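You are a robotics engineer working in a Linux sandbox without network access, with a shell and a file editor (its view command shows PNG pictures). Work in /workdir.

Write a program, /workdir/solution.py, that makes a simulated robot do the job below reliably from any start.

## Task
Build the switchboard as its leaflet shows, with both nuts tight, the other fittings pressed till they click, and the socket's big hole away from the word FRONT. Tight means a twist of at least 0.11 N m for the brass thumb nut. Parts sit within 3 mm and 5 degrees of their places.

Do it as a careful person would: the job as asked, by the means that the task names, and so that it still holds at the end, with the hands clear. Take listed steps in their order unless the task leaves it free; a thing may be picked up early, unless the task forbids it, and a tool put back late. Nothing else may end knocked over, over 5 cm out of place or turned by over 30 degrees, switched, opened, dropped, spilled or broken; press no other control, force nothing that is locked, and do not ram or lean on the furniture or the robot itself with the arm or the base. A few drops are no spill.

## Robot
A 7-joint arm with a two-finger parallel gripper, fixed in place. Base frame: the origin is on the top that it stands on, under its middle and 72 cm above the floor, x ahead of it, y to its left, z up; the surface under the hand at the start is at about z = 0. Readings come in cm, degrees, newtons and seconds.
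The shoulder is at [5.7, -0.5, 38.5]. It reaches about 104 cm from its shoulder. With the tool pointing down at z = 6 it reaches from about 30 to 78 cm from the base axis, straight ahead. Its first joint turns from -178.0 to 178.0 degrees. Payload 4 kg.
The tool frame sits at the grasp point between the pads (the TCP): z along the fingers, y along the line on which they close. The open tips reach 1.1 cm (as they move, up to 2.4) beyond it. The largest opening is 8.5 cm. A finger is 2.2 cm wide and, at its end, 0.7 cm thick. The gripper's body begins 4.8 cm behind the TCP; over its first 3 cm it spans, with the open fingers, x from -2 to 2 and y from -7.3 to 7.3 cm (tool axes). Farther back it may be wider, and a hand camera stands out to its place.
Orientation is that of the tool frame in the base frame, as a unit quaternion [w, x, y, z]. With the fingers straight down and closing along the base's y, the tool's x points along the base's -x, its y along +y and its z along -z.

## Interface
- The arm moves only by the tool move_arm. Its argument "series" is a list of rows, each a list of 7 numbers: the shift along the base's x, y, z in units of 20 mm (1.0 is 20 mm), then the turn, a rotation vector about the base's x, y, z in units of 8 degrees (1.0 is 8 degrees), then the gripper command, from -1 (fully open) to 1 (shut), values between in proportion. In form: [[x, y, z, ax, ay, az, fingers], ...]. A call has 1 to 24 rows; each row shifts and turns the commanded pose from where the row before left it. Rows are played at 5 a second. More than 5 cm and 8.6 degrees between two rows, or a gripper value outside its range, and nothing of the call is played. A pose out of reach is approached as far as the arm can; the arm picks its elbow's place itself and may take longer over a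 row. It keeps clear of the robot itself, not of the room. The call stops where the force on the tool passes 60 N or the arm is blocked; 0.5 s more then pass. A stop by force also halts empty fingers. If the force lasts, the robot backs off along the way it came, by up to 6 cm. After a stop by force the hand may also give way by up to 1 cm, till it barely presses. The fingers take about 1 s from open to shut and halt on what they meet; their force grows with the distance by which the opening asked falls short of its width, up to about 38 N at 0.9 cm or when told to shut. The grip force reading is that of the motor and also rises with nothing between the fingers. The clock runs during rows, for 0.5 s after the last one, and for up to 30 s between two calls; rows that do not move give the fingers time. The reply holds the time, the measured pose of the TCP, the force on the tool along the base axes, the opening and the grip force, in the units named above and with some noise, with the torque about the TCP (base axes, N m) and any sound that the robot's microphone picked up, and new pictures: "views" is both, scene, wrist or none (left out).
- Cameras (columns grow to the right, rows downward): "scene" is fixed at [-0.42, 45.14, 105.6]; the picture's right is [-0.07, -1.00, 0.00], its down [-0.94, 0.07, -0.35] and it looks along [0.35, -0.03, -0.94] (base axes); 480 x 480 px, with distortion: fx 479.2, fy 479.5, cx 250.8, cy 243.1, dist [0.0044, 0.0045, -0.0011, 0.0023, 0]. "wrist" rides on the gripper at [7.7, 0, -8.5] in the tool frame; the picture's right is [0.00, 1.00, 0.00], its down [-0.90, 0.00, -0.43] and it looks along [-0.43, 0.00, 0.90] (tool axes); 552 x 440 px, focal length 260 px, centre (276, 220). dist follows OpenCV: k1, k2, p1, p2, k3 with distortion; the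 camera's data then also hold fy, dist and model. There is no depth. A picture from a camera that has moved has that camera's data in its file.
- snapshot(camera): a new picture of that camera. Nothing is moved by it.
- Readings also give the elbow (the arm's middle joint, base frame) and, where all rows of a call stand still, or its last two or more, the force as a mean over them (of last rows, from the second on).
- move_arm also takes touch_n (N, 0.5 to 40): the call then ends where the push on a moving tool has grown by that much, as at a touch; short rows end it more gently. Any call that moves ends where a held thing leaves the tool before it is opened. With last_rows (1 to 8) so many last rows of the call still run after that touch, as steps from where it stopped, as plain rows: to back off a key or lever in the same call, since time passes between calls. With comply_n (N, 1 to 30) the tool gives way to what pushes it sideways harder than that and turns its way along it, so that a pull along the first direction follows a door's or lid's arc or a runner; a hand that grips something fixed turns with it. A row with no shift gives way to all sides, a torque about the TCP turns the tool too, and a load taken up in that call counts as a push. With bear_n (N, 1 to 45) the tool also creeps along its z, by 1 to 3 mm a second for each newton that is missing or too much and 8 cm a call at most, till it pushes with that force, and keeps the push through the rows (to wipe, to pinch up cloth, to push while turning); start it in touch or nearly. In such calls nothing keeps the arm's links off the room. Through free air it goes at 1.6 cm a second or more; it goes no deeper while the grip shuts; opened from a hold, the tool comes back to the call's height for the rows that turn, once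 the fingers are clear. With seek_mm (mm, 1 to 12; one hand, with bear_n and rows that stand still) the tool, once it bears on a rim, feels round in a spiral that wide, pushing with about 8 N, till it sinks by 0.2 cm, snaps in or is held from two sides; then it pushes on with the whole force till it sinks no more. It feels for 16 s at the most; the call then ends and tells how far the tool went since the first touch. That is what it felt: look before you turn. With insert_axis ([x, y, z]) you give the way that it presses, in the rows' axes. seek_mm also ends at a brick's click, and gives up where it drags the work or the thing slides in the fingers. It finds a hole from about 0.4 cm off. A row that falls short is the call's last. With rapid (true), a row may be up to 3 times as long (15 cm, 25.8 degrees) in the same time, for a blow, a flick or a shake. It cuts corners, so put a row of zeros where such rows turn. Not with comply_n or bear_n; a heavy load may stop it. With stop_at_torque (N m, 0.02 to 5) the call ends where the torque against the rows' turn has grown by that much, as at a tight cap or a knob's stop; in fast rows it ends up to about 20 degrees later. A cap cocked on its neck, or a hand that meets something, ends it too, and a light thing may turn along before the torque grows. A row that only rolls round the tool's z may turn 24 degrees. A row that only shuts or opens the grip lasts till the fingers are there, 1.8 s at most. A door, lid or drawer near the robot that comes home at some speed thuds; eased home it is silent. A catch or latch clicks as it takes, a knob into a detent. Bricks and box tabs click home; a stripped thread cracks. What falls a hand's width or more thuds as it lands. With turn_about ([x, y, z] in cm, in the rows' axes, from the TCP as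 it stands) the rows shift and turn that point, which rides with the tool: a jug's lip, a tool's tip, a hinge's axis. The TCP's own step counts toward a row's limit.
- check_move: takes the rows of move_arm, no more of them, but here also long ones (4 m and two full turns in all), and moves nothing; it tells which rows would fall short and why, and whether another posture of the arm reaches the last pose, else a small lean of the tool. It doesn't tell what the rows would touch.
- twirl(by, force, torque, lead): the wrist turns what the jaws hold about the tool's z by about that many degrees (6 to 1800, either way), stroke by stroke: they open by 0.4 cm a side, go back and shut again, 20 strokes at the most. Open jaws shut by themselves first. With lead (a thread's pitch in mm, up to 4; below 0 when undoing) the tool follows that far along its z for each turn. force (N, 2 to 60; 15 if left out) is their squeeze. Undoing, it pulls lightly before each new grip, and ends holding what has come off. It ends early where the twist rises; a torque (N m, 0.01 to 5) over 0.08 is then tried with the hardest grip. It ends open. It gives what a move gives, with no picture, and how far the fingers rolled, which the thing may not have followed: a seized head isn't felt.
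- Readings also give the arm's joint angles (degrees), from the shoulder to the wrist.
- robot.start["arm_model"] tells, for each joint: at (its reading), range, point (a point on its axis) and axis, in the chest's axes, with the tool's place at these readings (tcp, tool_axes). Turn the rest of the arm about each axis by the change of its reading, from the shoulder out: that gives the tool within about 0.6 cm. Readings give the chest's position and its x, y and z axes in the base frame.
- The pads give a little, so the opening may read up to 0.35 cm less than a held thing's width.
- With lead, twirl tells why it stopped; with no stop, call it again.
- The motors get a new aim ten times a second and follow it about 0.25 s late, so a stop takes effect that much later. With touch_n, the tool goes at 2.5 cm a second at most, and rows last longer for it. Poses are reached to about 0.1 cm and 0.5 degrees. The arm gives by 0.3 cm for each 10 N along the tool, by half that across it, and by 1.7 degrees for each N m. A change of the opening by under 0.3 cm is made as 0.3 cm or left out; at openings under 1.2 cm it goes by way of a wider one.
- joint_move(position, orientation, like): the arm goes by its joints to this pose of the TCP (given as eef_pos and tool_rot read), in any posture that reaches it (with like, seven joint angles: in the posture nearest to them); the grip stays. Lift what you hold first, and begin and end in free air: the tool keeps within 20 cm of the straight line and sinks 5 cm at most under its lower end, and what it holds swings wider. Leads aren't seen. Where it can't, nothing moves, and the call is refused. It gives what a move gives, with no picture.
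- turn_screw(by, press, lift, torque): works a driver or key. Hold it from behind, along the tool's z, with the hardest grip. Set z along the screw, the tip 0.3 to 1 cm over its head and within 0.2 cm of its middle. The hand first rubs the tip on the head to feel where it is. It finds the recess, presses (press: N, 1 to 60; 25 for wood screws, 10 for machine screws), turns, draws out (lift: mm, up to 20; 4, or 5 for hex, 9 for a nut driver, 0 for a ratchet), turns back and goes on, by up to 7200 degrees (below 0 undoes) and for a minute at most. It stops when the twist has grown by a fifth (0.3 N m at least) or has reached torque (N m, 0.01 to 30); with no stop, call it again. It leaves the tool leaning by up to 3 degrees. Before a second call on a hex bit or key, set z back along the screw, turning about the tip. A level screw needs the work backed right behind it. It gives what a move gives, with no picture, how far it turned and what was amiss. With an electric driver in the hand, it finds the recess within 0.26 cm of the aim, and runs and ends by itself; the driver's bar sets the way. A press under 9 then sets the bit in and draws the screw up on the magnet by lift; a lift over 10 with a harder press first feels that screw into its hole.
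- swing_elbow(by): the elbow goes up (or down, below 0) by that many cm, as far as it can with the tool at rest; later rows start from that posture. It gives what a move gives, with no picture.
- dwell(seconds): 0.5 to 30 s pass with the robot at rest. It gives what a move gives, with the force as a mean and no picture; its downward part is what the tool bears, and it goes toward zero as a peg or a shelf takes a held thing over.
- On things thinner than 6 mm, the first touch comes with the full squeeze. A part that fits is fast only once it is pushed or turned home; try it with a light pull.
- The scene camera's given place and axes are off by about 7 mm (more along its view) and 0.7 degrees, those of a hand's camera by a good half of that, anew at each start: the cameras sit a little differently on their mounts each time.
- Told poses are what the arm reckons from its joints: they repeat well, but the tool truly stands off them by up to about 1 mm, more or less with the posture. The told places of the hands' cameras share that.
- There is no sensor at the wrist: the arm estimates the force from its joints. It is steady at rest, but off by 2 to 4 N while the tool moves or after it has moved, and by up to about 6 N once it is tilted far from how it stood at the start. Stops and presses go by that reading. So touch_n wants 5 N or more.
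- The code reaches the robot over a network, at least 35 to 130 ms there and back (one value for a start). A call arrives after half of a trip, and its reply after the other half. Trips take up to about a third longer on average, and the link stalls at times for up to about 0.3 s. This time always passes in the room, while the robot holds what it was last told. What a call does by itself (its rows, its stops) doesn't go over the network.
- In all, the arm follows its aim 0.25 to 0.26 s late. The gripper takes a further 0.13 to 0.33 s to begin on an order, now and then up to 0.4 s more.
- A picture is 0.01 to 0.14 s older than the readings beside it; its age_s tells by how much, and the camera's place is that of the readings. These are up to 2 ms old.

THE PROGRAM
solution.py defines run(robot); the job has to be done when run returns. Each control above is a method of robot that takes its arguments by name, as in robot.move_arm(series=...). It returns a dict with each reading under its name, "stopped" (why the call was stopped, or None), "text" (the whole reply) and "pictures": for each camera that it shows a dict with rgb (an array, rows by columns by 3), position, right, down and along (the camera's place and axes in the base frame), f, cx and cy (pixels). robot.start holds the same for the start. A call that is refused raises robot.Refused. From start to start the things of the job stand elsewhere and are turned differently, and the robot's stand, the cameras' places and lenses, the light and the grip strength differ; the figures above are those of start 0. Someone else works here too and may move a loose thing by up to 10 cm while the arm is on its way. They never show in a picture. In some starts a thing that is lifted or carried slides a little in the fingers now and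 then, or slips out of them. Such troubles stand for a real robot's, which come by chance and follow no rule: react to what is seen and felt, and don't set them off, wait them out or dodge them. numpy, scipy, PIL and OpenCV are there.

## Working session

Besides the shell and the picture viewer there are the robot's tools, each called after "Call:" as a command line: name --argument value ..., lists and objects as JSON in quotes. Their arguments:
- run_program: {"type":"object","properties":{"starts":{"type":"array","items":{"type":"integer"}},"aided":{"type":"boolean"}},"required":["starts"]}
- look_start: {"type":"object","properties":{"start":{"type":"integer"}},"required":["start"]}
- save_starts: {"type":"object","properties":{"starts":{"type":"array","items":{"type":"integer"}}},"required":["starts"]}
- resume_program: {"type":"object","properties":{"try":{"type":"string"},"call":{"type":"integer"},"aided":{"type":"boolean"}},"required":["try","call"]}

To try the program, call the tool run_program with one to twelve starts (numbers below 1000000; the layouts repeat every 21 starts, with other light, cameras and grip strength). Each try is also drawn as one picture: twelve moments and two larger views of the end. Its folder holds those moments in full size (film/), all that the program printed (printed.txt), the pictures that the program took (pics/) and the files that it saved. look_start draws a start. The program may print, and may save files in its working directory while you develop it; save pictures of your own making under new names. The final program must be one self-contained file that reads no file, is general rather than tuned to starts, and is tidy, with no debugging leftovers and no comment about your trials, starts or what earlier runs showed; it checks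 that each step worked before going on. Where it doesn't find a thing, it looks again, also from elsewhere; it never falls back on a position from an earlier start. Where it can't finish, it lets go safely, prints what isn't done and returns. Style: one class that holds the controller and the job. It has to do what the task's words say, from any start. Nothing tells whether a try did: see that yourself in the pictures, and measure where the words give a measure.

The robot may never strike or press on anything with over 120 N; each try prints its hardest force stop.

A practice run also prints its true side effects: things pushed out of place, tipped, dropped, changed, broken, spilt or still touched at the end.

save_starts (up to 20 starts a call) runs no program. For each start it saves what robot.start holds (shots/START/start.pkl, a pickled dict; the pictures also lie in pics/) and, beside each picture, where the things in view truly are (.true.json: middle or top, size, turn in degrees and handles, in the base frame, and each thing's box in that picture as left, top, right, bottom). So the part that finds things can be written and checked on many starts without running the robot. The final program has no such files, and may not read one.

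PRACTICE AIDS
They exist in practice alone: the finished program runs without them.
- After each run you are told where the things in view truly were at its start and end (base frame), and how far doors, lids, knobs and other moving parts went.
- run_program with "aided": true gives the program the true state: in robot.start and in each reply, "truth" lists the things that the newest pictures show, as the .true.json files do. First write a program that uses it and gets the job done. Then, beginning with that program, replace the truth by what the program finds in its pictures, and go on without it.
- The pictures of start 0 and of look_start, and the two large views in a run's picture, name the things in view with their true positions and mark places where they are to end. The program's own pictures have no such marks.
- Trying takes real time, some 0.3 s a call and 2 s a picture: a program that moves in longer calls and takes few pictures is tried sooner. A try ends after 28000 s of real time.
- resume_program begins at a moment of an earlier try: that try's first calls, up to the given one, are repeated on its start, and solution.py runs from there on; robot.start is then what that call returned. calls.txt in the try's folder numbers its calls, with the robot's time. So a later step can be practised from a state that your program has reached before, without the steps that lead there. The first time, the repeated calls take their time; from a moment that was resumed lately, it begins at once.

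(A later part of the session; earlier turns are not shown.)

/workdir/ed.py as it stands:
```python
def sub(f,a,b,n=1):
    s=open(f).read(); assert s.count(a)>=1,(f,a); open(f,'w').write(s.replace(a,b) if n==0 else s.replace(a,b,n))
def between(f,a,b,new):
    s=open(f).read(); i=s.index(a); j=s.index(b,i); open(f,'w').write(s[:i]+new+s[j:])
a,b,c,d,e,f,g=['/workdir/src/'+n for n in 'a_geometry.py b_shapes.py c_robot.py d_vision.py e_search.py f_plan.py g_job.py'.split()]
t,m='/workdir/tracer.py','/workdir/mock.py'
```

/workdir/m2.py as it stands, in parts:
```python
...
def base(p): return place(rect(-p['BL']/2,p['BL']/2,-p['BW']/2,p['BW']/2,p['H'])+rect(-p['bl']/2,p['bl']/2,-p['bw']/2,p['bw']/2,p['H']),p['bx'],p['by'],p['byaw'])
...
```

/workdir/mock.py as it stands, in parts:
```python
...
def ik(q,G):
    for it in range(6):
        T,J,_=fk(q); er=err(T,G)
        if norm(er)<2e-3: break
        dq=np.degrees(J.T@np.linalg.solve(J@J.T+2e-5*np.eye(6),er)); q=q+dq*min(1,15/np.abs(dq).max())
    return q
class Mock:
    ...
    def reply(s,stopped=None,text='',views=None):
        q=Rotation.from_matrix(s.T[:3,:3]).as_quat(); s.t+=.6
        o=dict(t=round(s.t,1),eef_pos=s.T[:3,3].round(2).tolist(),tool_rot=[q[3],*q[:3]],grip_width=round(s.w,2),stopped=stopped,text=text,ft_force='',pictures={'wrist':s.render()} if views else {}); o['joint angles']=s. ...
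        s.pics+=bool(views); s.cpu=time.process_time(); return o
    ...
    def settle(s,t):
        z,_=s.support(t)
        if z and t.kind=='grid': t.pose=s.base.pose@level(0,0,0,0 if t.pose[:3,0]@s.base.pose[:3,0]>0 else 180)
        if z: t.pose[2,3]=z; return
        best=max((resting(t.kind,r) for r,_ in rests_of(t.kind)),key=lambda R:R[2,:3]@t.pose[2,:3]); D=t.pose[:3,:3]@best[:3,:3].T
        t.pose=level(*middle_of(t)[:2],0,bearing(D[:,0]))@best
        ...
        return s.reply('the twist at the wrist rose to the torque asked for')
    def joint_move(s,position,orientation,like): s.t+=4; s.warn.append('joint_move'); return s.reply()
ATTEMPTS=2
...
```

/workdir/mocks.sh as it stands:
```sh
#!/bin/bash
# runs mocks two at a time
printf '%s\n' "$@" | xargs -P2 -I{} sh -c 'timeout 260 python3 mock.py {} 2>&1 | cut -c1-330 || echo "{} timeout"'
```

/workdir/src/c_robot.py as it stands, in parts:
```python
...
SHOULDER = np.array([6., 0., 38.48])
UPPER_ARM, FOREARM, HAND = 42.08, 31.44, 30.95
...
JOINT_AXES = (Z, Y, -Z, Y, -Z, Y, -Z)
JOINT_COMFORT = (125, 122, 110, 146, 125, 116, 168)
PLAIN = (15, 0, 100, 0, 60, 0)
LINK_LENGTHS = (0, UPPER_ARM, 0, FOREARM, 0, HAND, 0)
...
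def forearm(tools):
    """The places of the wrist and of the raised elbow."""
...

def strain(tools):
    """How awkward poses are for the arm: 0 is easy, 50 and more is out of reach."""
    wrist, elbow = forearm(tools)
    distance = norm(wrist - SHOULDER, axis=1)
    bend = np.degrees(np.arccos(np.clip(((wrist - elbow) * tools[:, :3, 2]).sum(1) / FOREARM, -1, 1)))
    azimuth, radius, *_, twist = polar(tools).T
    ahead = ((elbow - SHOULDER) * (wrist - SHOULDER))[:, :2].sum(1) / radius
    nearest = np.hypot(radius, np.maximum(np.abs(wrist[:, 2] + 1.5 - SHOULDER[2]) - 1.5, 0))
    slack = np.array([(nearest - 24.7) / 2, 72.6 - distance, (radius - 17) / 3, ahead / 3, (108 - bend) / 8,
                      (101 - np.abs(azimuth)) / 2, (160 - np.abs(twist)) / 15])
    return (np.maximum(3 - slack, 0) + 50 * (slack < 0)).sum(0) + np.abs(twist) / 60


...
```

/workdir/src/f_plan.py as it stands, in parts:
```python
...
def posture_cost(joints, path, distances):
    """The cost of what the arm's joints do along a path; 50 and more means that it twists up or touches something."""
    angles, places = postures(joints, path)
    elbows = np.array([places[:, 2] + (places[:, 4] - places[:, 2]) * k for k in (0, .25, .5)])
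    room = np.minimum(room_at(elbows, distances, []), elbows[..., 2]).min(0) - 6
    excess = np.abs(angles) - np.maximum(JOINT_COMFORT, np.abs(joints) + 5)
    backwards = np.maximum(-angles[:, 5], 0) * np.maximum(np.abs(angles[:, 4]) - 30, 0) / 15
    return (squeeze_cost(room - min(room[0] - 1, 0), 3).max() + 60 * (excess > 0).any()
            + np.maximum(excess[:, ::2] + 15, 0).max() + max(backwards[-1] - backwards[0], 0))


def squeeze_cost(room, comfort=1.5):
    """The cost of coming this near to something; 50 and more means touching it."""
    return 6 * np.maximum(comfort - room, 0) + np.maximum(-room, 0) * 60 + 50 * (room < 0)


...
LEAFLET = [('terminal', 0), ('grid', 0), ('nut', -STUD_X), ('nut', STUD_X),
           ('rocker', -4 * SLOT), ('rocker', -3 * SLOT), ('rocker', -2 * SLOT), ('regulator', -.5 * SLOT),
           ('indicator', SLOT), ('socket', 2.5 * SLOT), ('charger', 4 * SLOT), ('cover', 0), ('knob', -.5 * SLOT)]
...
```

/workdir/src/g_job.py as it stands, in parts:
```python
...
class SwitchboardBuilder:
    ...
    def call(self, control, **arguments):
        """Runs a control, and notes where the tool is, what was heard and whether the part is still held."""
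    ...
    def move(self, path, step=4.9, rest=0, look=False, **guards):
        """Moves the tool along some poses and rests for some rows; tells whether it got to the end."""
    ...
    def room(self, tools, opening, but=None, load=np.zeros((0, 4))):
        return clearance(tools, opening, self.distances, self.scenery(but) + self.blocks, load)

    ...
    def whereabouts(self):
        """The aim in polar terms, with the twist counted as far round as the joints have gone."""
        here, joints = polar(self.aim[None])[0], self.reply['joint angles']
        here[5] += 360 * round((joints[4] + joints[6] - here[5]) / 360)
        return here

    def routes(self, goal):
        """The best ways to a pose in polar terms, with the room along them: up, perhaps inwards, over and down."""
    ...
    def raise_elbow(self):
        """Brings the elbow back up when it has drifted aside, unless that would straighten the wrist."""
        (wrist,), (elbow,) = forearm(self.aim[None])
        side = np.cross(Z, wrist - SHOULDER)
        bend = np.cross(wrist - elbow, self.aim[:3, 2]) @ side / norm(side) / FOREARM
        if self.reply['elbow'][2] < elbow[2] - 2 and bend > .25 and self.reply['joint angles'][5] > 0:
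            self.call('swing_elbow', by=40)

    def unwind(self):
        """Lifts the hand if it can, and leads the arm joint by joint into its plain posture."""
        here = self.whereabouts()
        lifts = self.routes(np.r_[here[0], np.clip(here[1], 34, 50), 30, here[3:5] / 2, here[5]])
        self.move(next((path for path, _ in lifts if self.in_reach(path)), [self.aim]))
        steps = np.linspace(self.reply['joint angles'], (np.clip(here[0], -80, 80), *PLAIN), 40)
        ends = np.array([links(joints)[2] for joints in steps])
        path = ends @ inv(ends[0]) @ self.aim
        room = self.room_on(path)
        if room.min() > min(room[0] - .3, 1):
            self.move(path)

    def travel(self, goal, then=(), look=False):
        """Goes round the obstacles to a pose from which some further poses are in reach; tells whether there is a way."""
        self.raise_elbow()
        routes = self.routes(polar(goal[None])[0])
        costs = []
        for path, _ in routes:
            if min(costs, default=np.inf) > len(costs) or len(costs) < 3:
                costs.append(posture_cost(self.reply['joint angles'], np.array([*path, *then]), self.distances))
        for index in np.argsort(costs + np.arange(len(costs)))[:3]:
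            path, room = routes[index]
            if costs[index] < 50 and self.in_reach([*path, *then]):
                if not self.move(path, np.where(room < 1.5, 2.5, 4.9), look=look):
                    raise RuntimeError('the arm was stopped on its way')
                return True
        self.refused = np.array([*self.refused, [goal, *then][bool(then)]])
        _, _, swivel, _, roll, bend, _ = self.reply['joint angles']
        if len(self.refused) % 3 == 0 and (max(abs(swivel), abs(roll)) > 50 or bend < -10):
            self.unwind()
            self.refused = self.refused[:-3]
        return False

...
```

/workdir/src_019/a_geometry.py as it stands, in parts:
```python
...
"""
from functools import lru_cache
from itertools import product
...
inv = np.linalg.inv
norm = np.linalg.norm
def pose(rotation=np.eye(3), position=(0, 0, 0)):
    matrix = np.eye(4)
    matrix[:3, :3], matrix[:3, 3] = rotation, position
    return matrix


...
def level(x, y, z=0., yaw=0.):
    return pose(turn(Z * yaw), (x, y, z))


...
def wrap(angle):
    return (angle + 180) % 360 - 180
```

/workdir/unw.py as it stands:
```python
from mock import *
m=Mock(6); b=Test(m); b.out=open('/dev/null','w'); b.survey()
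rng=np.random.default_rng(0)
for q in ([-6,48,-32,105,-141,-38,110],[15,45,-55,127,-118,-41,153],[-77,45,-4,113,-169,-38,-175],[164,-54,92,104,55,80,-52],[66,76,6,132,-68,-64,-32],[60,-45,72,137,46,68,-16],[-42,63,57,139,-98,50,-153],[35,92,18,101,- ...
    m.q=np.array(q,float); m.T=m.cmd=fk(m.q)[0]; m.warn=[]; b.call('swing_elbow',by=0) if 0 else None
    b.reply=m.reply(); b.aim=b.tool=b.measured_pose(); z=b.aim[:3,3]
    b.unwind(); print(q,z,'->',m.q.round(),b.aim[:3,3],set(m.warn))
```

```bash
cd /workdir && grep -v "^    " v/trace6.txt | grep -E "=====|!!" | head -20;  grep -v "^    " v/trace6.txt | awk '/=====/{buf=""} {buf=buf"\n"$0} END{print buf}' | head -40 | cut -c1-230; grep -v "^    " v/trace8.txt | sed -n '/=== (.knob/,$p' | sed -n 17,36p | cut -c1-200
```

```text
===== ('terminal', 0) t=39.5
===== ('grid', 0) t=77.5
===== ('nut', -12.4) t=97.2
===== ('nut', 12.4) t=280.9
===== ('rocker', -9.4) t=525.7
===== ('rocker', -7.050000000000001) t=571.3
===== ('rocker', -4.7) t=617.4
===== ('regulator', -1.175) t=698.4

===== ('regulator', -1.175) t=698.4
#209 t698 plan_grasp() -> grasp[74. 58.  5. -8.  1. 86.] fin1 p-8 sk0 w4.5 c4 
#209 t698 travel() -> False P[24.87 54.55 11.71][-8.  1. 85.] q[  18   55  -64  116 -115  -55  148] c173 max[ 47  78  66 116 115  78 223] end[  47   78  -62   75 -103  -72  222] room10@11/12 elbow[34. 30. 47.]
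#209 t698 plan_grasp() -> grasp[ 66.  58.   5.   8.   1. -85.] fin1 p-8 sk0 w4.5 c7 
#209 t698 travel() -> False P[26.71 53.89 11.71][  8.   1. -84.] q[  18   55  -64  116 -115  -55  148] c135 max[ 44  69  64 116 141  55 148] end[  44   69  -41   77 -138  -49   67] room8@15/16 elbow[34. 27. 54.]
#209 t698 plan_grasp() -> grasp[ 61.  59.   5.  16.   3. 100.] fin1 p16 sk0 w4.5 c39 
#211 t704 unwind() -> None q[  10   43  -81  105 -135  -73  163]
#211 t704 travel() -> False P[28.25 53.35 11.59][ 16.   3. 101.] q[  10   43  -81  105 -135  -73  163] c207 max[ 31  86  78 116 116  73 241] end[  31   86  -74   74 -111  -67  239] room5@10/12 elbow[42. 21. 45.]
#211 t704 plan_grasp() -> grasp[74. 58.  5. -8.  1. 86.] fin1 p-8 sk0 w4.5 c4 
#211 t704 travel() -> False P[24.87 54.55 11.71][-8.  1. 85.] q[  10   43  -81  105 -135  -73  163] c130 max[ 47  80  81 105 135  79 222] end[  47   80  -64   75 -101  -74  221] room10@11/12 elbow[34. 30. 46.]
#211 t704 plan_grasp() -> grasp[ 66.  58.   5.   8.   1. -85.] fin1 p-8 sk0 w4.5 c7 
#211 t704 travel() -> False P[26.71 53.89 11.71][  8.   1. -84.] q[  10   43  -81  105 -135  -73  163] c80 max[ 45  67  81 105 145  72 163] end[  45   67  -38   77 -141  -47   70] room8@15/16 elbow[33. 28. 55.]
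#211 t704 plan_grasp() -> grasp[ 61.  59.   5.  16.   3. 100.] fin1 p16 sk0 w4.5 c39 
#213 t708 unwind() -> None q[  10   43  -81  105 -135  -73  163]
#213 t708 travel() -> False P[28.25 53.35 11.59][ 16.   3. 101.] q[  10   43  -81  105 -135  -73  163] c148 max[ 32  87  81 105 135  75 240] end[  32   87  -76   73 -110  -69  239] room5@11/12 elbow[42. 22. 41.]
#213 t708 plan_grasp() -> grasp[74. 58.  5. -8.  1. 86.] fin1 p-8 sk0 w4.5 c4 
#213 t708 travel() -> False P[24.87 54.55 11.71][-8.  1. 85.] q[  10   43  -81  105 -135  -73  163] c130 max[ 47  80  81 105 135  79 222] end[  47   80  -64   75 -101  -74  221] room10@11/12 elbow[34. 30. 46.]
#213 t708 plan_grasp() -> grasp[ 66.  58.   5.   8.   1. -85.] fin1 p-8 sk0 w4.5 c7 
#213 t708 travel() -> False P[26.71 53.89 11.71][  8.   1. -84.] q[  10   43  -81  105 -135  -73  163] c80 max[ 45  67  81 105 145  72 163] end[  45   67  -38   77 -141  -47   70] room8@15/16 elbow[33. 28. 55.]
#213 t708 plan_grasp() -> grasp[ 61.  59.   5.  16.   3. 100.] fin1 p16 sk0 w4.5 c39 
#215 t713 unwind() -> None q[  10   43  -81  105 -135  -73  163]
#215 t713 travel() -> False P[28.25 53.35 11.59][ 16.   3. 101.] q[  10   43  -81  105 -135  -73  163] c148 max[ 32  87  81 105 135  75 240] end[  32   87  -76   73 -110  -69  239] room5@11/12 elbow[42. 22. 41.]
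#215 t713 plan_grasp() -> grasp[74. 58.  5. -8.  1. 86.] fin1 p-8 sk0 w4.5 c4 
#215 t713 travel() -> False P[24.87 54.55 11.71][-8.  1. 85.] q[  10   43  -81  105 -135  -73  163] c130 max[ 47  80  81 105 135  79 222] end[  47   80  -64   75 -101  -74  221] room10@11/12 elbow[34. 30. 46.]
#215 t713 plan_grasp() -> grasp[ 66.  58.   5.   8.   1. -85.] fin1 p-8 sk0 w4.5 c7 
#215 t713 travel() -> False P[26.71 53.89 11.71][  8.   1. -84.] q[  10   43  -81  105 -135  -73  163] c80 max[ 45  67  81 105 145  72 163] end[  45   67  -38   77 -141  -47   70] room8@15/16 elbow[33. 28. 55.]
#215 t713 plan_grasp() -> grasp[ 61.  59.   5.  16.   3. 100.] fin1 p16 sk0 w4.5 c39 
#217 t718 unwind() -> None q[  10   43  -81  105 -135  -73  163]
#217 t718 travel() -> False P[28.25 53.35 11.59][ 16.   3. 101.] q[  10   43  -81  105 -135  -73  163] c148 max[ 32  87  81 105 135  75 240] end[  32   87  -76   73 -110  -69  239] room5@11/12 elbow[42. 22. 41.]
#217 t718 plan_grasp() -> grasp[74. 58.  5. -8.  1. 86.] fin1 p-8 sk0 w4.5 c4 
#217 t718 travel() -> False P[24.87 54.55 11.71][-8.  1. 85.] q[  10   43  -81  105 -135  -73  163] c130 max[ 47  80  81 105 135  79 222] end[  47   80  -64   75 -101  -74  221] room10@11/12 elbow[34. 30. 46.]
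#217 t718 plan_grasp() -> grasp[ 66.  58.   5.   8.   1. -85.] fin1 p-8 sk0 w4.5 c7 
#217 t718 travel() -> False P[26.71 53.89 11.71][  8.   1. -84.] q[  10   43  -81  105 -135  -73  163] c80 max[ 45  67  81 105 145  72 163] end[  45   67  -38   77 -141  -47   70] room8@15/16 elbow[33. 28. 55.]
#217 t718 plan_grasp() -> grasp[ 61.  59.   5.  16.   3. 100.] fin1 p16 sk0 w4.5 c39 
#219 t723 unwind() -> None q[  10   43  -81  105 -135  -73  163]
#219 t723 travel() -> False P[28.25 53.35 11.59][ 16.   3. 101.] q[  10   43  -81  105 -135  -73  163] c148 max[ 32  87  81 105 135  75 240] end[  32   87  -76   73 -110  -69  239] room5@11/12 elbow[42. 22. 41.]
#219 t723 plan_grasp() -> grasp[74. 58.  5. -8.  1. 86.] fin1 p-8 sk0 w4.5 c4 
#219 t723 travel() -> False P[24.87 54.55 11.71][-8.  1. 85.] q[  10   43  -81  105 -135  -73  163] c130 max[ 47  80  81 105 135  79 222] end[  47   80  -64   75 -101  -74  221] room10@11/12 elbow[34. 30. 46.]
#219 t723 plan_grasp() -> grasp[ 66.  58.   5.   8.   1. -85.] fin1 p-8 sk0 w4.5 c7 
#316 t861 travel() -> True P[30.53 38.6  12.79][ 0. -0. -1.] q[ 54  42  -6 104   7  34  -6] 
#316 t861 measure_hold(pic) -> True [ 0.08 -0.    2.78] rot[ 0.23  0.   -0.  ] knob[30.57 38.67 10.76] y-123.0 up1.00 ag0.84 tr1.43
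#316 t861 follow_assembly([1]) -> True base[30.5  37.57  3.7 ] y-92.9 up1.00 ag0.85 tr1.07 grid[30.49 37.41  6.  ] y-93.1 up1.00 ag0.73 tr1.51
#317 t862 settle(P[30.51 38.51 12.03][-0. -0. -1.]) -> None err[ 0. -0. -0.][-0.  0.  0.]
  #318 move_ {'touch_n': 7} z11.69 F w2.76 
  #319 move_ {'seek_mm': 3} z11.69 F w2.76 
#320 t866 insert() -> False left[ 0.   -0.    2.21]
#322 t868 travel() -> True P[30.51 38.51 12.78][-0. -0. -1.] q[ 54  42  -6 104   7  34  -6] 
#322 t868 measure_hold(pic) -> True [ 0.09 -0.01  2.75] rot[ 0.15  0.   -0.  ] knob[30.56 38.59 10.78] y-123.1 up1.00 ag0.84 tr1.43
#322 t868 follow_assembly([1]) -> True base[30.5  37.59  3.7 ] y-92.9 up1.00 ag0.85 tr1.07 grid[30.51 37.4   6.  ] y-93.0 up1.00 ag0.74 tr1.51
#323 t869 settle(P[30.52 38.49 12.  ][-0. -0. -1.]) -> None err[-0.   -0.    0.01][ 0. -0. -0.]
  #324 move_ {'touch_n': 7} z11.69 F w2.76 
  #325 move_ {'seek_mm': 3} z11.69 F w2.76 
#326 t872 insert() -> False left[-0.   -0.    2.24]
#328 t874 travel() -> True P[30.52 38.49 12.75][-0. -0. -1.] q[ 54  42  -6 104   7  34  -6] 
#328 t874 measure_hold(pic) -> True [0.09 0.   2.75] rot[ 0.1  0.  -0. ] knob[30.58 38.58 10.76] y-123.0 up1.00 ag0.84 tr1.43
#328 t874 follow_assembly([1]) -> True base[30.5 37.6  3.7] y-92.9 up1.00 ag0.85 tr1.07 grid[30.5 37.4  6. ] y-93.0 up1.00 ag0.70 tr1.51
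#329 t876 settle(P[30.51 38.5  12.  ][-0. -0. -1.]) -> None err[-0.  0. -0.][ 0. -0. -0.]
  #330 move_ {'touch_n': 7} z11.69 F w2.76 
  #331 move_ {'seek_mm': 3} z11.69 F w2.76 
```

```bash
cd /workdir && grep -v "^    " v/trace6.txt | sed -n '/=== (.rocker., -4.7/,/=== (.regul/p' | grep -E "travel|swing|unw" | cut -c1-230; python3 - <<'EOF'
from ed import *
sub(g,"np.clip(here[1], 34, 50), 30,","np.clip(here[1], 32, 38), 30,")
sub(c,"PLAIN = (15, 0, 100, 0, 60, 0)","PLAIN = (14, 0, 110, 0, 55, 0)")
sub(g,"        if room.min() > min(room[0] - .3, 1):","        if self.aim[2, 3] > 29 or room.min() > min(room[0] - .3, 1):")
sub(m,"        if z and t.kind=='grid': t.pose=s.base.pose@level(0,0,0,0 if t.pose[:3,0]@s.base.pose[:3,0]>0 else 180)\n","        if z and _: x=min((x for k,x in LEAFLET if k==t.kind),key=lambda x:abs((inv(s.base.pose)@t.pose)[0,3]-x)); t.pose=s.base.pose@level(x,0,0,0 if t.pose[:3,0]@s.base.pose[:3,0]>0 else 180)\n")
EOF
python3 unw.py
```

```text
#168 t621 travel() -> True P[30.97 70.47  9.35][  2. -16.  19.] q[ 76  68  18  53 -25  46  32] 
#175 t632 travel() -> True P[14.54 48.8   5.14][ -0. -16.  10.] q[ 80  51  -1 114 -32  -1  42] 
#180 t640 travel() -> True P[19.26 49.24  8.97][ 21.  11. -62.] q[ 77  59  27  84 -49  65 -28] 
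#187 t652 travel() -> True P[11.41 63.28  6.13][-10. -62.  -9.] q[ 66  79 -30 114  -7 -75  32] c148 max[127  92  49 122 188  71 121] end[ 127   90   46  122 -188   71  120] room1@23/25 elbow[-18.  35.  37.]
#190 t657 travel() -> False P[11.62 64.51 11.65][ 0. -0. -5.] q[ 66  80 -30 121  -6 -81  31] c592 max[141  79  39 144 163  81 165] end[  78   69  -15   58 -162  -54  165] room10@0/15 elbow[23. 38. 46.]
#190 t657 travel() -> False P[11.21 62.18 11.59][ -2. -16.  -6.] q[ 66  80 -30 121  -6 -81  31] c86 max[131  79  69 120 136  81 102] end[109  69  46  82 -71  40  43] room10@0/11 elbow[23. 38. 46.]
#194 t672 unwind() -> None q[  30   38  -83   99 -138  -75  140]
#194 t672 travel() -> False P[11.67 64.75 11.62][ -0.  -0. -95.] q[  30   38  -83   99 -138  -75  140] c505 max[ 67  79  50 120 129  81  60] end[  67   77  -48   55 -126  -66   59] room10@0/19 elbow[23. 38. 46.]
#196 t677 travel() -> True P[11.62 64.51 11.65][ 0. -0. -5.] q[  66   74  -58   56 -122  -75  148] 
#203 t689 travel() -> True P[26.22 33.06 14.15][ 0. -0. 29.] q[  19   56  -64  116 -115  -55  148] c75 max[ 65  77  72 118 125  77 154] end[  22   60  -56  118 -106  -49  141] room13@8/18 elbow[34. 23. 60.]
[-6, 48, -32, 105, -141, -38, 110] [49.62 11.76 11.61] -> [ 17.  13.   4. 111.  -1.  55.   2.] [40.87  8.82 31.18] set()
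[15, 45, -55, 127, -118, -41, 153] [25.99 26.5  14.47] -> [   1.   34.  -79.  109. -143.  -68.  140.] [27.4  29.14 31.53] set()
[-77, 45, -4, 113, -169, -38, -175] [ 13.01 -32.61   9.43] -> [-77.  14.  -3. 110.   1.  55.  -1.] [ 16.1  -35.29  30.83] set()
[164, -54, 92, 104, 55, 80, -52] [41.35 22.96 27.96] -> [158. -42.  89. 110.  45.  75. -49.] [36.48 21.27 31.77] set()
[66, 76, 6, 132, -68, -64, -32] [44.7  13.71  6.72] -> [ 80.  14.  24. 111.  -7.  55.   8.] [23.95 32.03 30.84] set()
[60, -45, 72, 137, 46, 68, -16] [ 20.51 -17.23  26.57] -> [ 76. -32. 104. 109.  34.  66. -35.] [ 30.51 -29.05  31.73] set()
[-42, 63, 57, 139, -98, 50, -153] [ 11.23 -29.     4.94] -> [-51.  16.  37. 112. -12.  54.  14.] [ 11.75 -36.02  29.81] set()
[35, 92, 18, 101, -121, -44, -2] [ 40.97 -15.97  -5.04] -> [ 39.  14.  24. 111.  -7.  55.   8.] [40.35 12.66 30.8 ] set()
```

```bash
cd /workdir && python3 - <<'EOF'
from ed import *
between(g,"    def unwind(self):","    def travel(self",'''    def unwind(self):
        """Lifts the hand to where the wrist is nearly straight, and there puts the arm into its plain posture."""
        here = self.whereabouts()
        azimuth = np.clip(here[0], -85, 85)
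        self.move(self.routes(np.array([azimuth, 28, 31, 0, -29, here[5]]))[0][0])
        x, y, z, w = Rotation.from_matrix(self.aim[:3, :3]).as_quat()
        with suppress(self.robot.Refused):
            self.call('joint_move', position=self.aim[:3, 3].tolist(), orientation=[w, x, y, z],
                      like=[float(angle) for angle in (azimuth, 8, 0, 128, 0, 15, wrap(here[5]))])

''')
sub(a,"from functools import","from contextlib import suppress\nfrom functools import")
sub(c,"PLAIN = (14, 0, 110, 0, 55, 0)\n","")
sub(c,"JOINT_COMFORT = (125, 122, 110, 146, 125, 116, 168)\n","JOINT_COMFORT = np.array([(-125, -8, -110, 0, -112, -28, -168), (125, 122, 110, 146, 112, 116, 168)])\n")
between(f,"    excess = np.abs(angles)","def squeeze_cost(",'''    excess = np.maximum(np.minimum(JOINT_COMFORT[0], joints - 4) - angles, angles - np.maximum(JOINT_COMFORT[1], joints + 4))
    return (squeeze_cost(room - min(room[0] - 1, 0), 3).max() + 60 * (excess > 0).any()
            + np.maximum(excess[:, [0, 2, 4, 5, 6]] + 12, 0).max())


''')
sub(c,"def strain(tools):",'''def droop(tools):
    """How far the hand bends down from the line of the raised forearm, in the arm's plane."""
    wrist, elbow = forearm(tools)
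    side = np.cross(Z, wrist - SHOULDER)
    sine = (np.cross(wrist - elbow, tools[:, :3, 2]) * side).sum(1) / norm(side, axis=1) / FOREARM
    return np.degrees(np.arcsin(np.clip(sine, -1, 1)))


def strain(tools):''')
sub(c,"(101 - np.abs(azimuth)) / 2, (160","(droop(tools) + 20) / 6, (101 - np.abs(azimuth)) / 2, (160")
between(g,"        (wrist,), (elbow,) = forearm","    def unwind",'''        sunk = forearm(self.aim[None])[1][0, 2] - self.reply['elbow'][2]
        if sunk > 2 and droop(self.aim[None])[0] > 15 and self.reply['joint angles'][5] > 0:
            self.call('swing_elbow', by=40)

''')
sub(m,"s.warn.append('joint_move'); return","s.warn.append('joint_move'); s.q=ik(ik(np.array(like),s.T),s.T); return")
EOF
./mocks.sh 6 12 13 15 16 17 18 19
```

```text
Traceback (most recent call last):
  File "/workdir/mock.py", line 134, in <module>
    try: b.build()
         ~~~~~~~^^
  File "<string>", line 1690, in build
  File "<string>", line 1235, in survey
  File "<string>", line 1258, in study_base
  File "<string>", line 1202, in look_from
  File "<string>", line 43, in f
  File "<string>", line 1172, in travel
  File "<string>", line 73, in posture_cost
  File "<string>", line 886, in posture_cost
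TypeError: unsupported operand type(s) for -: 'list' and 'int'

== 12 t 23 compute 0 calls 9 pics 8 lifts 0 refusals 0 noway 0 swings 0 [] ['terminal', 'nut', 'nut', 'rocker', 'rocker', 'rocker', 'regulator', 'indicator', 'socket', 'charger', 'cover', 'knob']
Traceback (most recent call last):
  File "/workdir/mock.py", line 134, in <module>
    try: b.build()
         ~~~~~~~^^
  File "<string>", line 1690, in build
  File "<string>", line 1235, in survey
  File "<string>", line 1258, in study_base
  File "<string>", line 1202, in look_from
  File "<string>", line 43, in f
  File "<string>", line 1172, in travel
  File "<string>", line 73, in posture_cost
  File "<string>", line 886, in posture_cost
TypeError: unsupported operand type(s) for -: 'list' and 'int'

== 6 t 24 compute 0 calls 10 pics 8 lifts 0 refusals 0 noway 0 swings 0 [] ['terminal', 'nut', 'nut', 'rocker', 'rocker', 'rocker', 'regulator', 'indicator', 'socket', 'charger', 'cover', 'knob']
Traceback (most recent call last):
  File "/workdir/mock.py", line 134, in <module>
    try: b.build()
         ~~~~~~~^^
  File "<string>", line 1690, in build
  File "<string>", line 1235, in survey
  File "<string>", line 1258, in study_base
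  File "<string>", line 1202, in look_from
  File "<string>", line 43, in f
  File "<string>", line 1172, in travel
  File "<string>", line 73, in posture_cost
  File "<string>", line 886, in posture_cost
TypeError: unsupported operand type(s) for -: 'list' and 'int'

== 13 t 25 compute 0 calls 10 pics 8 lifts 0 refusals 0 noway 0 swings 0 [] ['terminal', 'nut', 'nut', 'rocker', 'rocker', 'rocker', 'regulator', 'indicator', 'socket', 'charger', 'cover', 'knob']
Traceback (most recent call last):
  File "/workdir/mock.py", line 134, in <module>
    try: b.build()
         ~~~~~~~^^
  File "<string>", line 1690, in build
  File "<string>", line 1235, in survey
  File "<string>", line 1258, in study_base
  File "<string>", line 1202, in look_from
  File "<string>", line 43, in f
  File "<string>", line 1172, in travel
  File "<string>", line 73, in posture_cost
  File "<string>", line 886, in posture_cost
TypeError: unsupported operand type(s) for -: 'list' and 'int'

== 15 t 22 compute 0 calls 9 pics 8 lifts 0 refusals 0 noway 0 swings 0 [] ['terminal', 'nut', 'nut', 'rocker', 'rocker', 'rocker', 'regulator', 'indicator', 'socket', 'charger', 'cover', 'knob']
Traceback (most recent call last):
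  File "/workdir/mock.py", line 134, in <module>
    try: b.build()
         ~~~~~~~^^
  File "<string>", line 1690, in build
  File "<string>", line 1235, in survey
  File "<string>", line 1258, in study_base
  File "<string>", line 1202, in look_from
  File "<string>", line 43, in f
  File "<string>", line 1172, in travel
  File "<string>", line 73, in posture_cost
  File "<string>", line 886, in posture_cost
TypeError: unsupported operand type(s) for -: 'list' and 'int'

== 16 t 24 compute 0 calls 10 pics 8 lifts 0 refusals 0 noway 0 swings 0 [] ['terminal', 'nut', 'nut', 'rocker', 'rocker', 'rocker', 'regulator', 'indicator', 'socket', 'charger', 'cover', 'knob']
Traceback (most recent call last):
  File "/workdir/mock.py", line 134, in <module>
    try: b.build()
         ~~~~~~~^^
  File "<string>", line 1690, in build
  File "<string>", line 1235, in survey
  File "<string>", line 1258, in study_base
  File "<string>", line 1202, in look_from
  File "<string>", line 43, in f
  File "<string>", line 1172, in travel
  File "<string>", line 73, in posture_cost
  File "<string>", line 886, in posture_cost
TypeError: unsupported operand type(s) for -: 'list' and 'int'

== 17 t 26 compute 0 calls 10 pics 8 lifts 0 refusals 0 noway 0 swings 0 [] ['terminal', 'nut', 'nut', 'rocker', 'rocker', 'rocker', 'regulator', 'indicator', 'socket', 'charger', 'cover', 'knob']
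Traceback (most recent call last):
  File "/workdir/mock.py", line 134, in <module>
    try: b.build()
         ~~~~~~~^^
  File "<string>", line 1690, in build
  File "<string>", line 1235, in survey
  File "<string>", line 1258, in study_base
  File "<string>", line 1202, in look_from
  File "<string>", line 43, in f
  File "<string>", line 1172, in travel
  File "<string>", line 73, in posture_cost
  File "<string>", line 886, in posture_cost
TypeError: unsupported operand type(s) for -: 'list' and 'int'

== 18 t 22 compute 0 calls 9 pics 8 lifts 0 refusals 0 noway 0 swings 0 [] ['terminal', 'nut', 'rocker', 'rocker', 'rocker', 'regulator', 'indicator', 'socket', 'charger', 'cover', 'knob', 'nut']
Traceback (most recent call last):
  File "/workdir/mock.py", line 134, in <module>
    try: b.build()
         ~~~~~~~^^
  File "<string>", line 1690, in build
  File "<string>", line 1235, in survey
  File "<string>", line 1258, in study_base
  File "<string>", line 1202, in look_from
  File "<string>", line 43, in f
  File "<string>", line 1172, in travel
  File "<string>", line 73, in posture_cost
  File "<string>", line 886, in posture_cost
TypeError: unsupported operand type(s) for -: 'list' and 'int'

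== 19 t 22 compute 0 calls 9 pics 8 lifts 0 refusals 0 noway 0 swings 0 [] ['terminal', 'nut', 'nut', 'rocker', 'rocker', 'rocker', 'regulator', 'indicator', 'socket', 'charger', 'cover', 'knob']
```

```bash
cd /workdir && wc -l src/*.py && cat src/a_geometry.py src/b_shapes.py
```

```text
   67 src/a_geometry.py
  108 src/b_shapes.py
  145 src/c_robot.py
  328 src/d_vision.py
  153 src/e_search.py
  203 src/f_plan.py
  697 src/g_job.py
 1701 total
"""Builds the switchboard as its leaflet shows.

Lengths are in cm, angles in degrees, and poses are 4 x 4 matrices in the robot's base frame.
A part's frame has its origin in the middle of its underside, x along the board (to the right as
seen from FRONT), y away from FRONT and z up.
"""
from contextlib import suppress
from functools import lru_cache
from itertools import product
from types import SimpleNamespace

import cv2
import numpy as np
from scipy.spatial.transform import Rotation

# ---------------------------------------------------------------------------------------------
# Poses

X, Y, Z = np.eye(3)
inv = np.linalg.inv
norm = np.linalg.norm


def pose(rotation=np.eye(3), position=(0, 0, 0)):
    matrix = np.eye(4)
    matrix[:3, :3], matrix[:3, 3] = rotation, position
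    return matrix


def turn(vector):
    """The rotation matrix of a rotation vector."""
    return cv2.Rodrigues(np.radians(np.asarray(vector, float)))[0]


def turns(vectors):
    return Rotation.from_rotvec(vectors, degrees=True).as_matrix()


def turn_between(start, end):
    """The rotation vector, in the outer frame, that leads from one pose to another."""
    return Rotation.from_matrix(end[:3, :3] @ start[:3, :3].T).as_rotvec(degrees=True)


def level(x, y, z=0., yaw=0.):
    return pose(turn(Z * yaw), (x, y, z))


def nudge(change):
    """The pose of three shifts and a rotation vector."""
    return pose(turn(change[3:6]), change[:3])


def shifted(frame, offset):
    return pose(frame[:3, :3], frame[:3, 3] + offset)


def apply(frame, points):
    return np.asarray(points) @ frame[:3, :3].T + frame[:3, 3]


def bearing(vector):
    return np.degrees(np.arctan2(vector[1], vector[0]))


def wrap(angle):
    return (angle + 180) % 360 - 180


# ---------------------------------------------------------------------------------------------
# The shapes of the parts: stacks of upright prisms with a colour each

WOOD, WHITE, DARK, GREY, ORANGE, RED, BRASS, BROWN, ANY = range(9)
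SLOT = 2.35
FLOOR, RIM, GRID_TOP, STUD_TOP, FACE_TOP = 1.65, 5.6, 6.4, 7.4, 7.8
STUD_X = 12.4
BODY = 2.2


def block(length, width, bottom, top, colour, x=0., y=0.):
    corners = np.array([[-1, -1], [1, -1], [1, 1], [-1, 1]]) * [length / 2, width / 2] + [x, y]
    return SimpleNamespace(outline=corners, bottom=bottom, top=top, colour=colour)


def disc(diameter, bottom, top, colour, x=0., y=0.):
    sides = 16 if diameter > 1 else 8
    angles = (np.arange(sides) + .5) * 2 * np.pi / sides
    corners = np.c_[np.cos(angles), np.sin(angles)] * diameter / 2 / np.cos(np.pi / sides) ** .7 + [x, y]
    return SimpleNamespace(outline=corners, bottom=bottom, top=top, colour=colour)


def frame_of(length, width, window_length, window_width, bottom, top, colour):
    rail, end = (width - window_width) / 2, (length - window_length) / 2
    return ([block(end, width, bottom, top, colour, x=side * (length - end) / 2) for side in (-1, 1)]
            + [block(window_length, rail, bottom, top, colour, y=side * (width - rail) / 2) for side in (-1, 1)])


def module(slots, colour=WHITE):
    return [block(slots * SLOT - .3, 4., 0, BODY, DARK), block(slots * SLOT - .05 * slots, 4.5, BODY, 3.6, colour)]


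def inside(points, low, high):
    return ((points[:, None] > low) & (points[:, None] < high)).all(2).any(1)


def build_shape(solids):
    """The faces, short pieces of edge and bounding boxes of a list of prisms; flat ones are marks."""
    faces, pieces, low, high = [], [], [], []
    for index, solid in enumerate(solids):
        count = len(solid.outline)
        lower, upper = (np.c_[solid.outline, np.full(count, z)] for z in (solid.bottom, solid.top))
        normals = np.cross(np.roll(upper, -1, 0) - upper, Z)
        normals /= norm(normals, axis=1, keepdims=True)
        low.append(lower.min(0))
        high.append(upper.max(0))
        edges = []
        for i, j in zip(range(count), np.roll(range(count), -1)):
            if solid.top == solid.bottom:
                edges.append((upper[i], upper[j], Z, Z, False))
                continue
            faces.append((np.array([lower[i], lower[j], upper[j], upper[i]]), normals[i], index))
            edges += [(upper[i], upper[j], Z, normals[i], False), (lower[i], lower[j], -Z, normals[i], False),
                      (lower[j], upper[j], normals[i], normals[j], count > 4)]
        faces += [(upper, Z, index)] + [(lower, -Z, index)] * (solid.top > solid.bottom)
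        for start, end, first, second, smooth in edges:
            length = norm(end - start)
            cuts = np.linspace(0, 1, 1 + int(np.ceil(length / (.8 if length < 6 else 1.5))))
            along = start + (end - start) * (cuts if count > 4 else .06 + .88 * cuts)[:, None]
            pieces += [(a, b, first, second, smooth, index) for a, b in zip(along, along[1:])]
    low, high = np.array(low), np.array(high)
    start, end, first, second, smooth, owner = map(np.array, zip(*pieces))
    boxy = np.array([len(solid.outline) == 4 for solid in solids])
    covered = [inside((start + end) / 2 + .03 * way, low[boxy], high[boxy])
               for way in (first - second, second - first, first + second)]
    keep = ~(covered[0] | covered[1]) | covered[2]
    return SimpleNamespace(
        normals=np.array([face[1] for face in faces]), face_owner=np.array([face[2] for face in faces]),
        face_start=np.cumsum([0] + [len(face[0]) for face in faces]), low=low, high=high, boxy=boxy, colours=np.array([solid.colour for solid in solids]),
        start=start[keep], end=end[keep], first=first[keep], second=second[keep], smooth=smooth[keep],
        owner=owner[keep], middle=(low.min(0) + high.max(0)) / 2, size=high.max(0) - low.min(0),
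        corners=np.vstack([face[0] for face in faces]))


SOLIDS = {
    'base': [block(32, 8.4, 0, 1.2, ANY), block(21.9, 4.8, 1.2, FLOOR, WHITE),
             *frame_of(28.2, 5.6, 21.9, 4.8, 1.2, RIM, WHITE),
             *[disc(.42, RIM, STUD_TOP, ANY, x=x) for x in (-STUD_X, STUD_X)]],
    'grid': [*frame_of(28, 5.5, 9 * SLOT - .24, 4.06, 0, .8, GREY),
             *[block(.24, 4.06, 0, .8, GREY, x=(bar - 4.5) * SLOT) for bar in (1, 2, 3, 5, 6, 8)],
             *[disc(.6, .8, .8, DARK, x=x) for x in (-STUD_X, STUD_X)]],
    'cover': frame_of(28.6, 5.8, 21.26, 4.68, 0, 1.3, BROWN),
    'terminal': [block(5.4, 2.2, 0, 1.5, ORANGE),
                 *[disc(.65, 1.5, 1.5, BRASS, x, y) for x in (-1.8, 0, 1.8) for y in (-.52, .52)]],
    'nut': [disc(2.08, 0, .9, BRASS), disc(.52, .9, .9, DARK)],
    'rocker': [*module(1), block(1.85, 3.8, 3.6, 3.82, WHITE)],
    'indicator': [*module(1), block(1.4, 2.9, 3.6, 3.78, RED)],
    'charger': module(1, DARK),
    'regulator': [*module(2), disc(.55, 3.6, 4.7, ANY),
                  *[disc(.24, 3.6, 3.6, DARK, 1.87 * np.cos(a), 1.87 * np.sin(a)) for a in np.arange(8) * np.pi / 4]],
    'socket': [*module(2), disc(.72, 3.6, 3.6, DARK, 0, 1.1), *[disc(.55, 3.6, 3.6, DARK, x, -.7) for x in (-.95, .95)]],
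    'knob': [disc(2.8, 0, 1.5, GREY)],
}
SHAPES = {kind: build_shape(solids) for kind, solids in SOLIDS.items()}
ROUND = ('nut', 'knob')
LONG = ('base', 'grid', 'cover')
NARROW = ('rocker', 'indicator', 'charger')
WIDE = ('regulator', 'socket')


@lru_cache(None)
def resting(kind, tilt):
    """The pose in which a part, tilted by this rotation vector, lies on the table with its middle over the origin."""
    frame = pose(turn(tilt))
    middle = apply(frame, SHAPES[kind].middle)
    return shifted(frame, [-middle[0], -middle[1], -apply(frame, SHAPES[kind].corners)[:, 2].min()])
```

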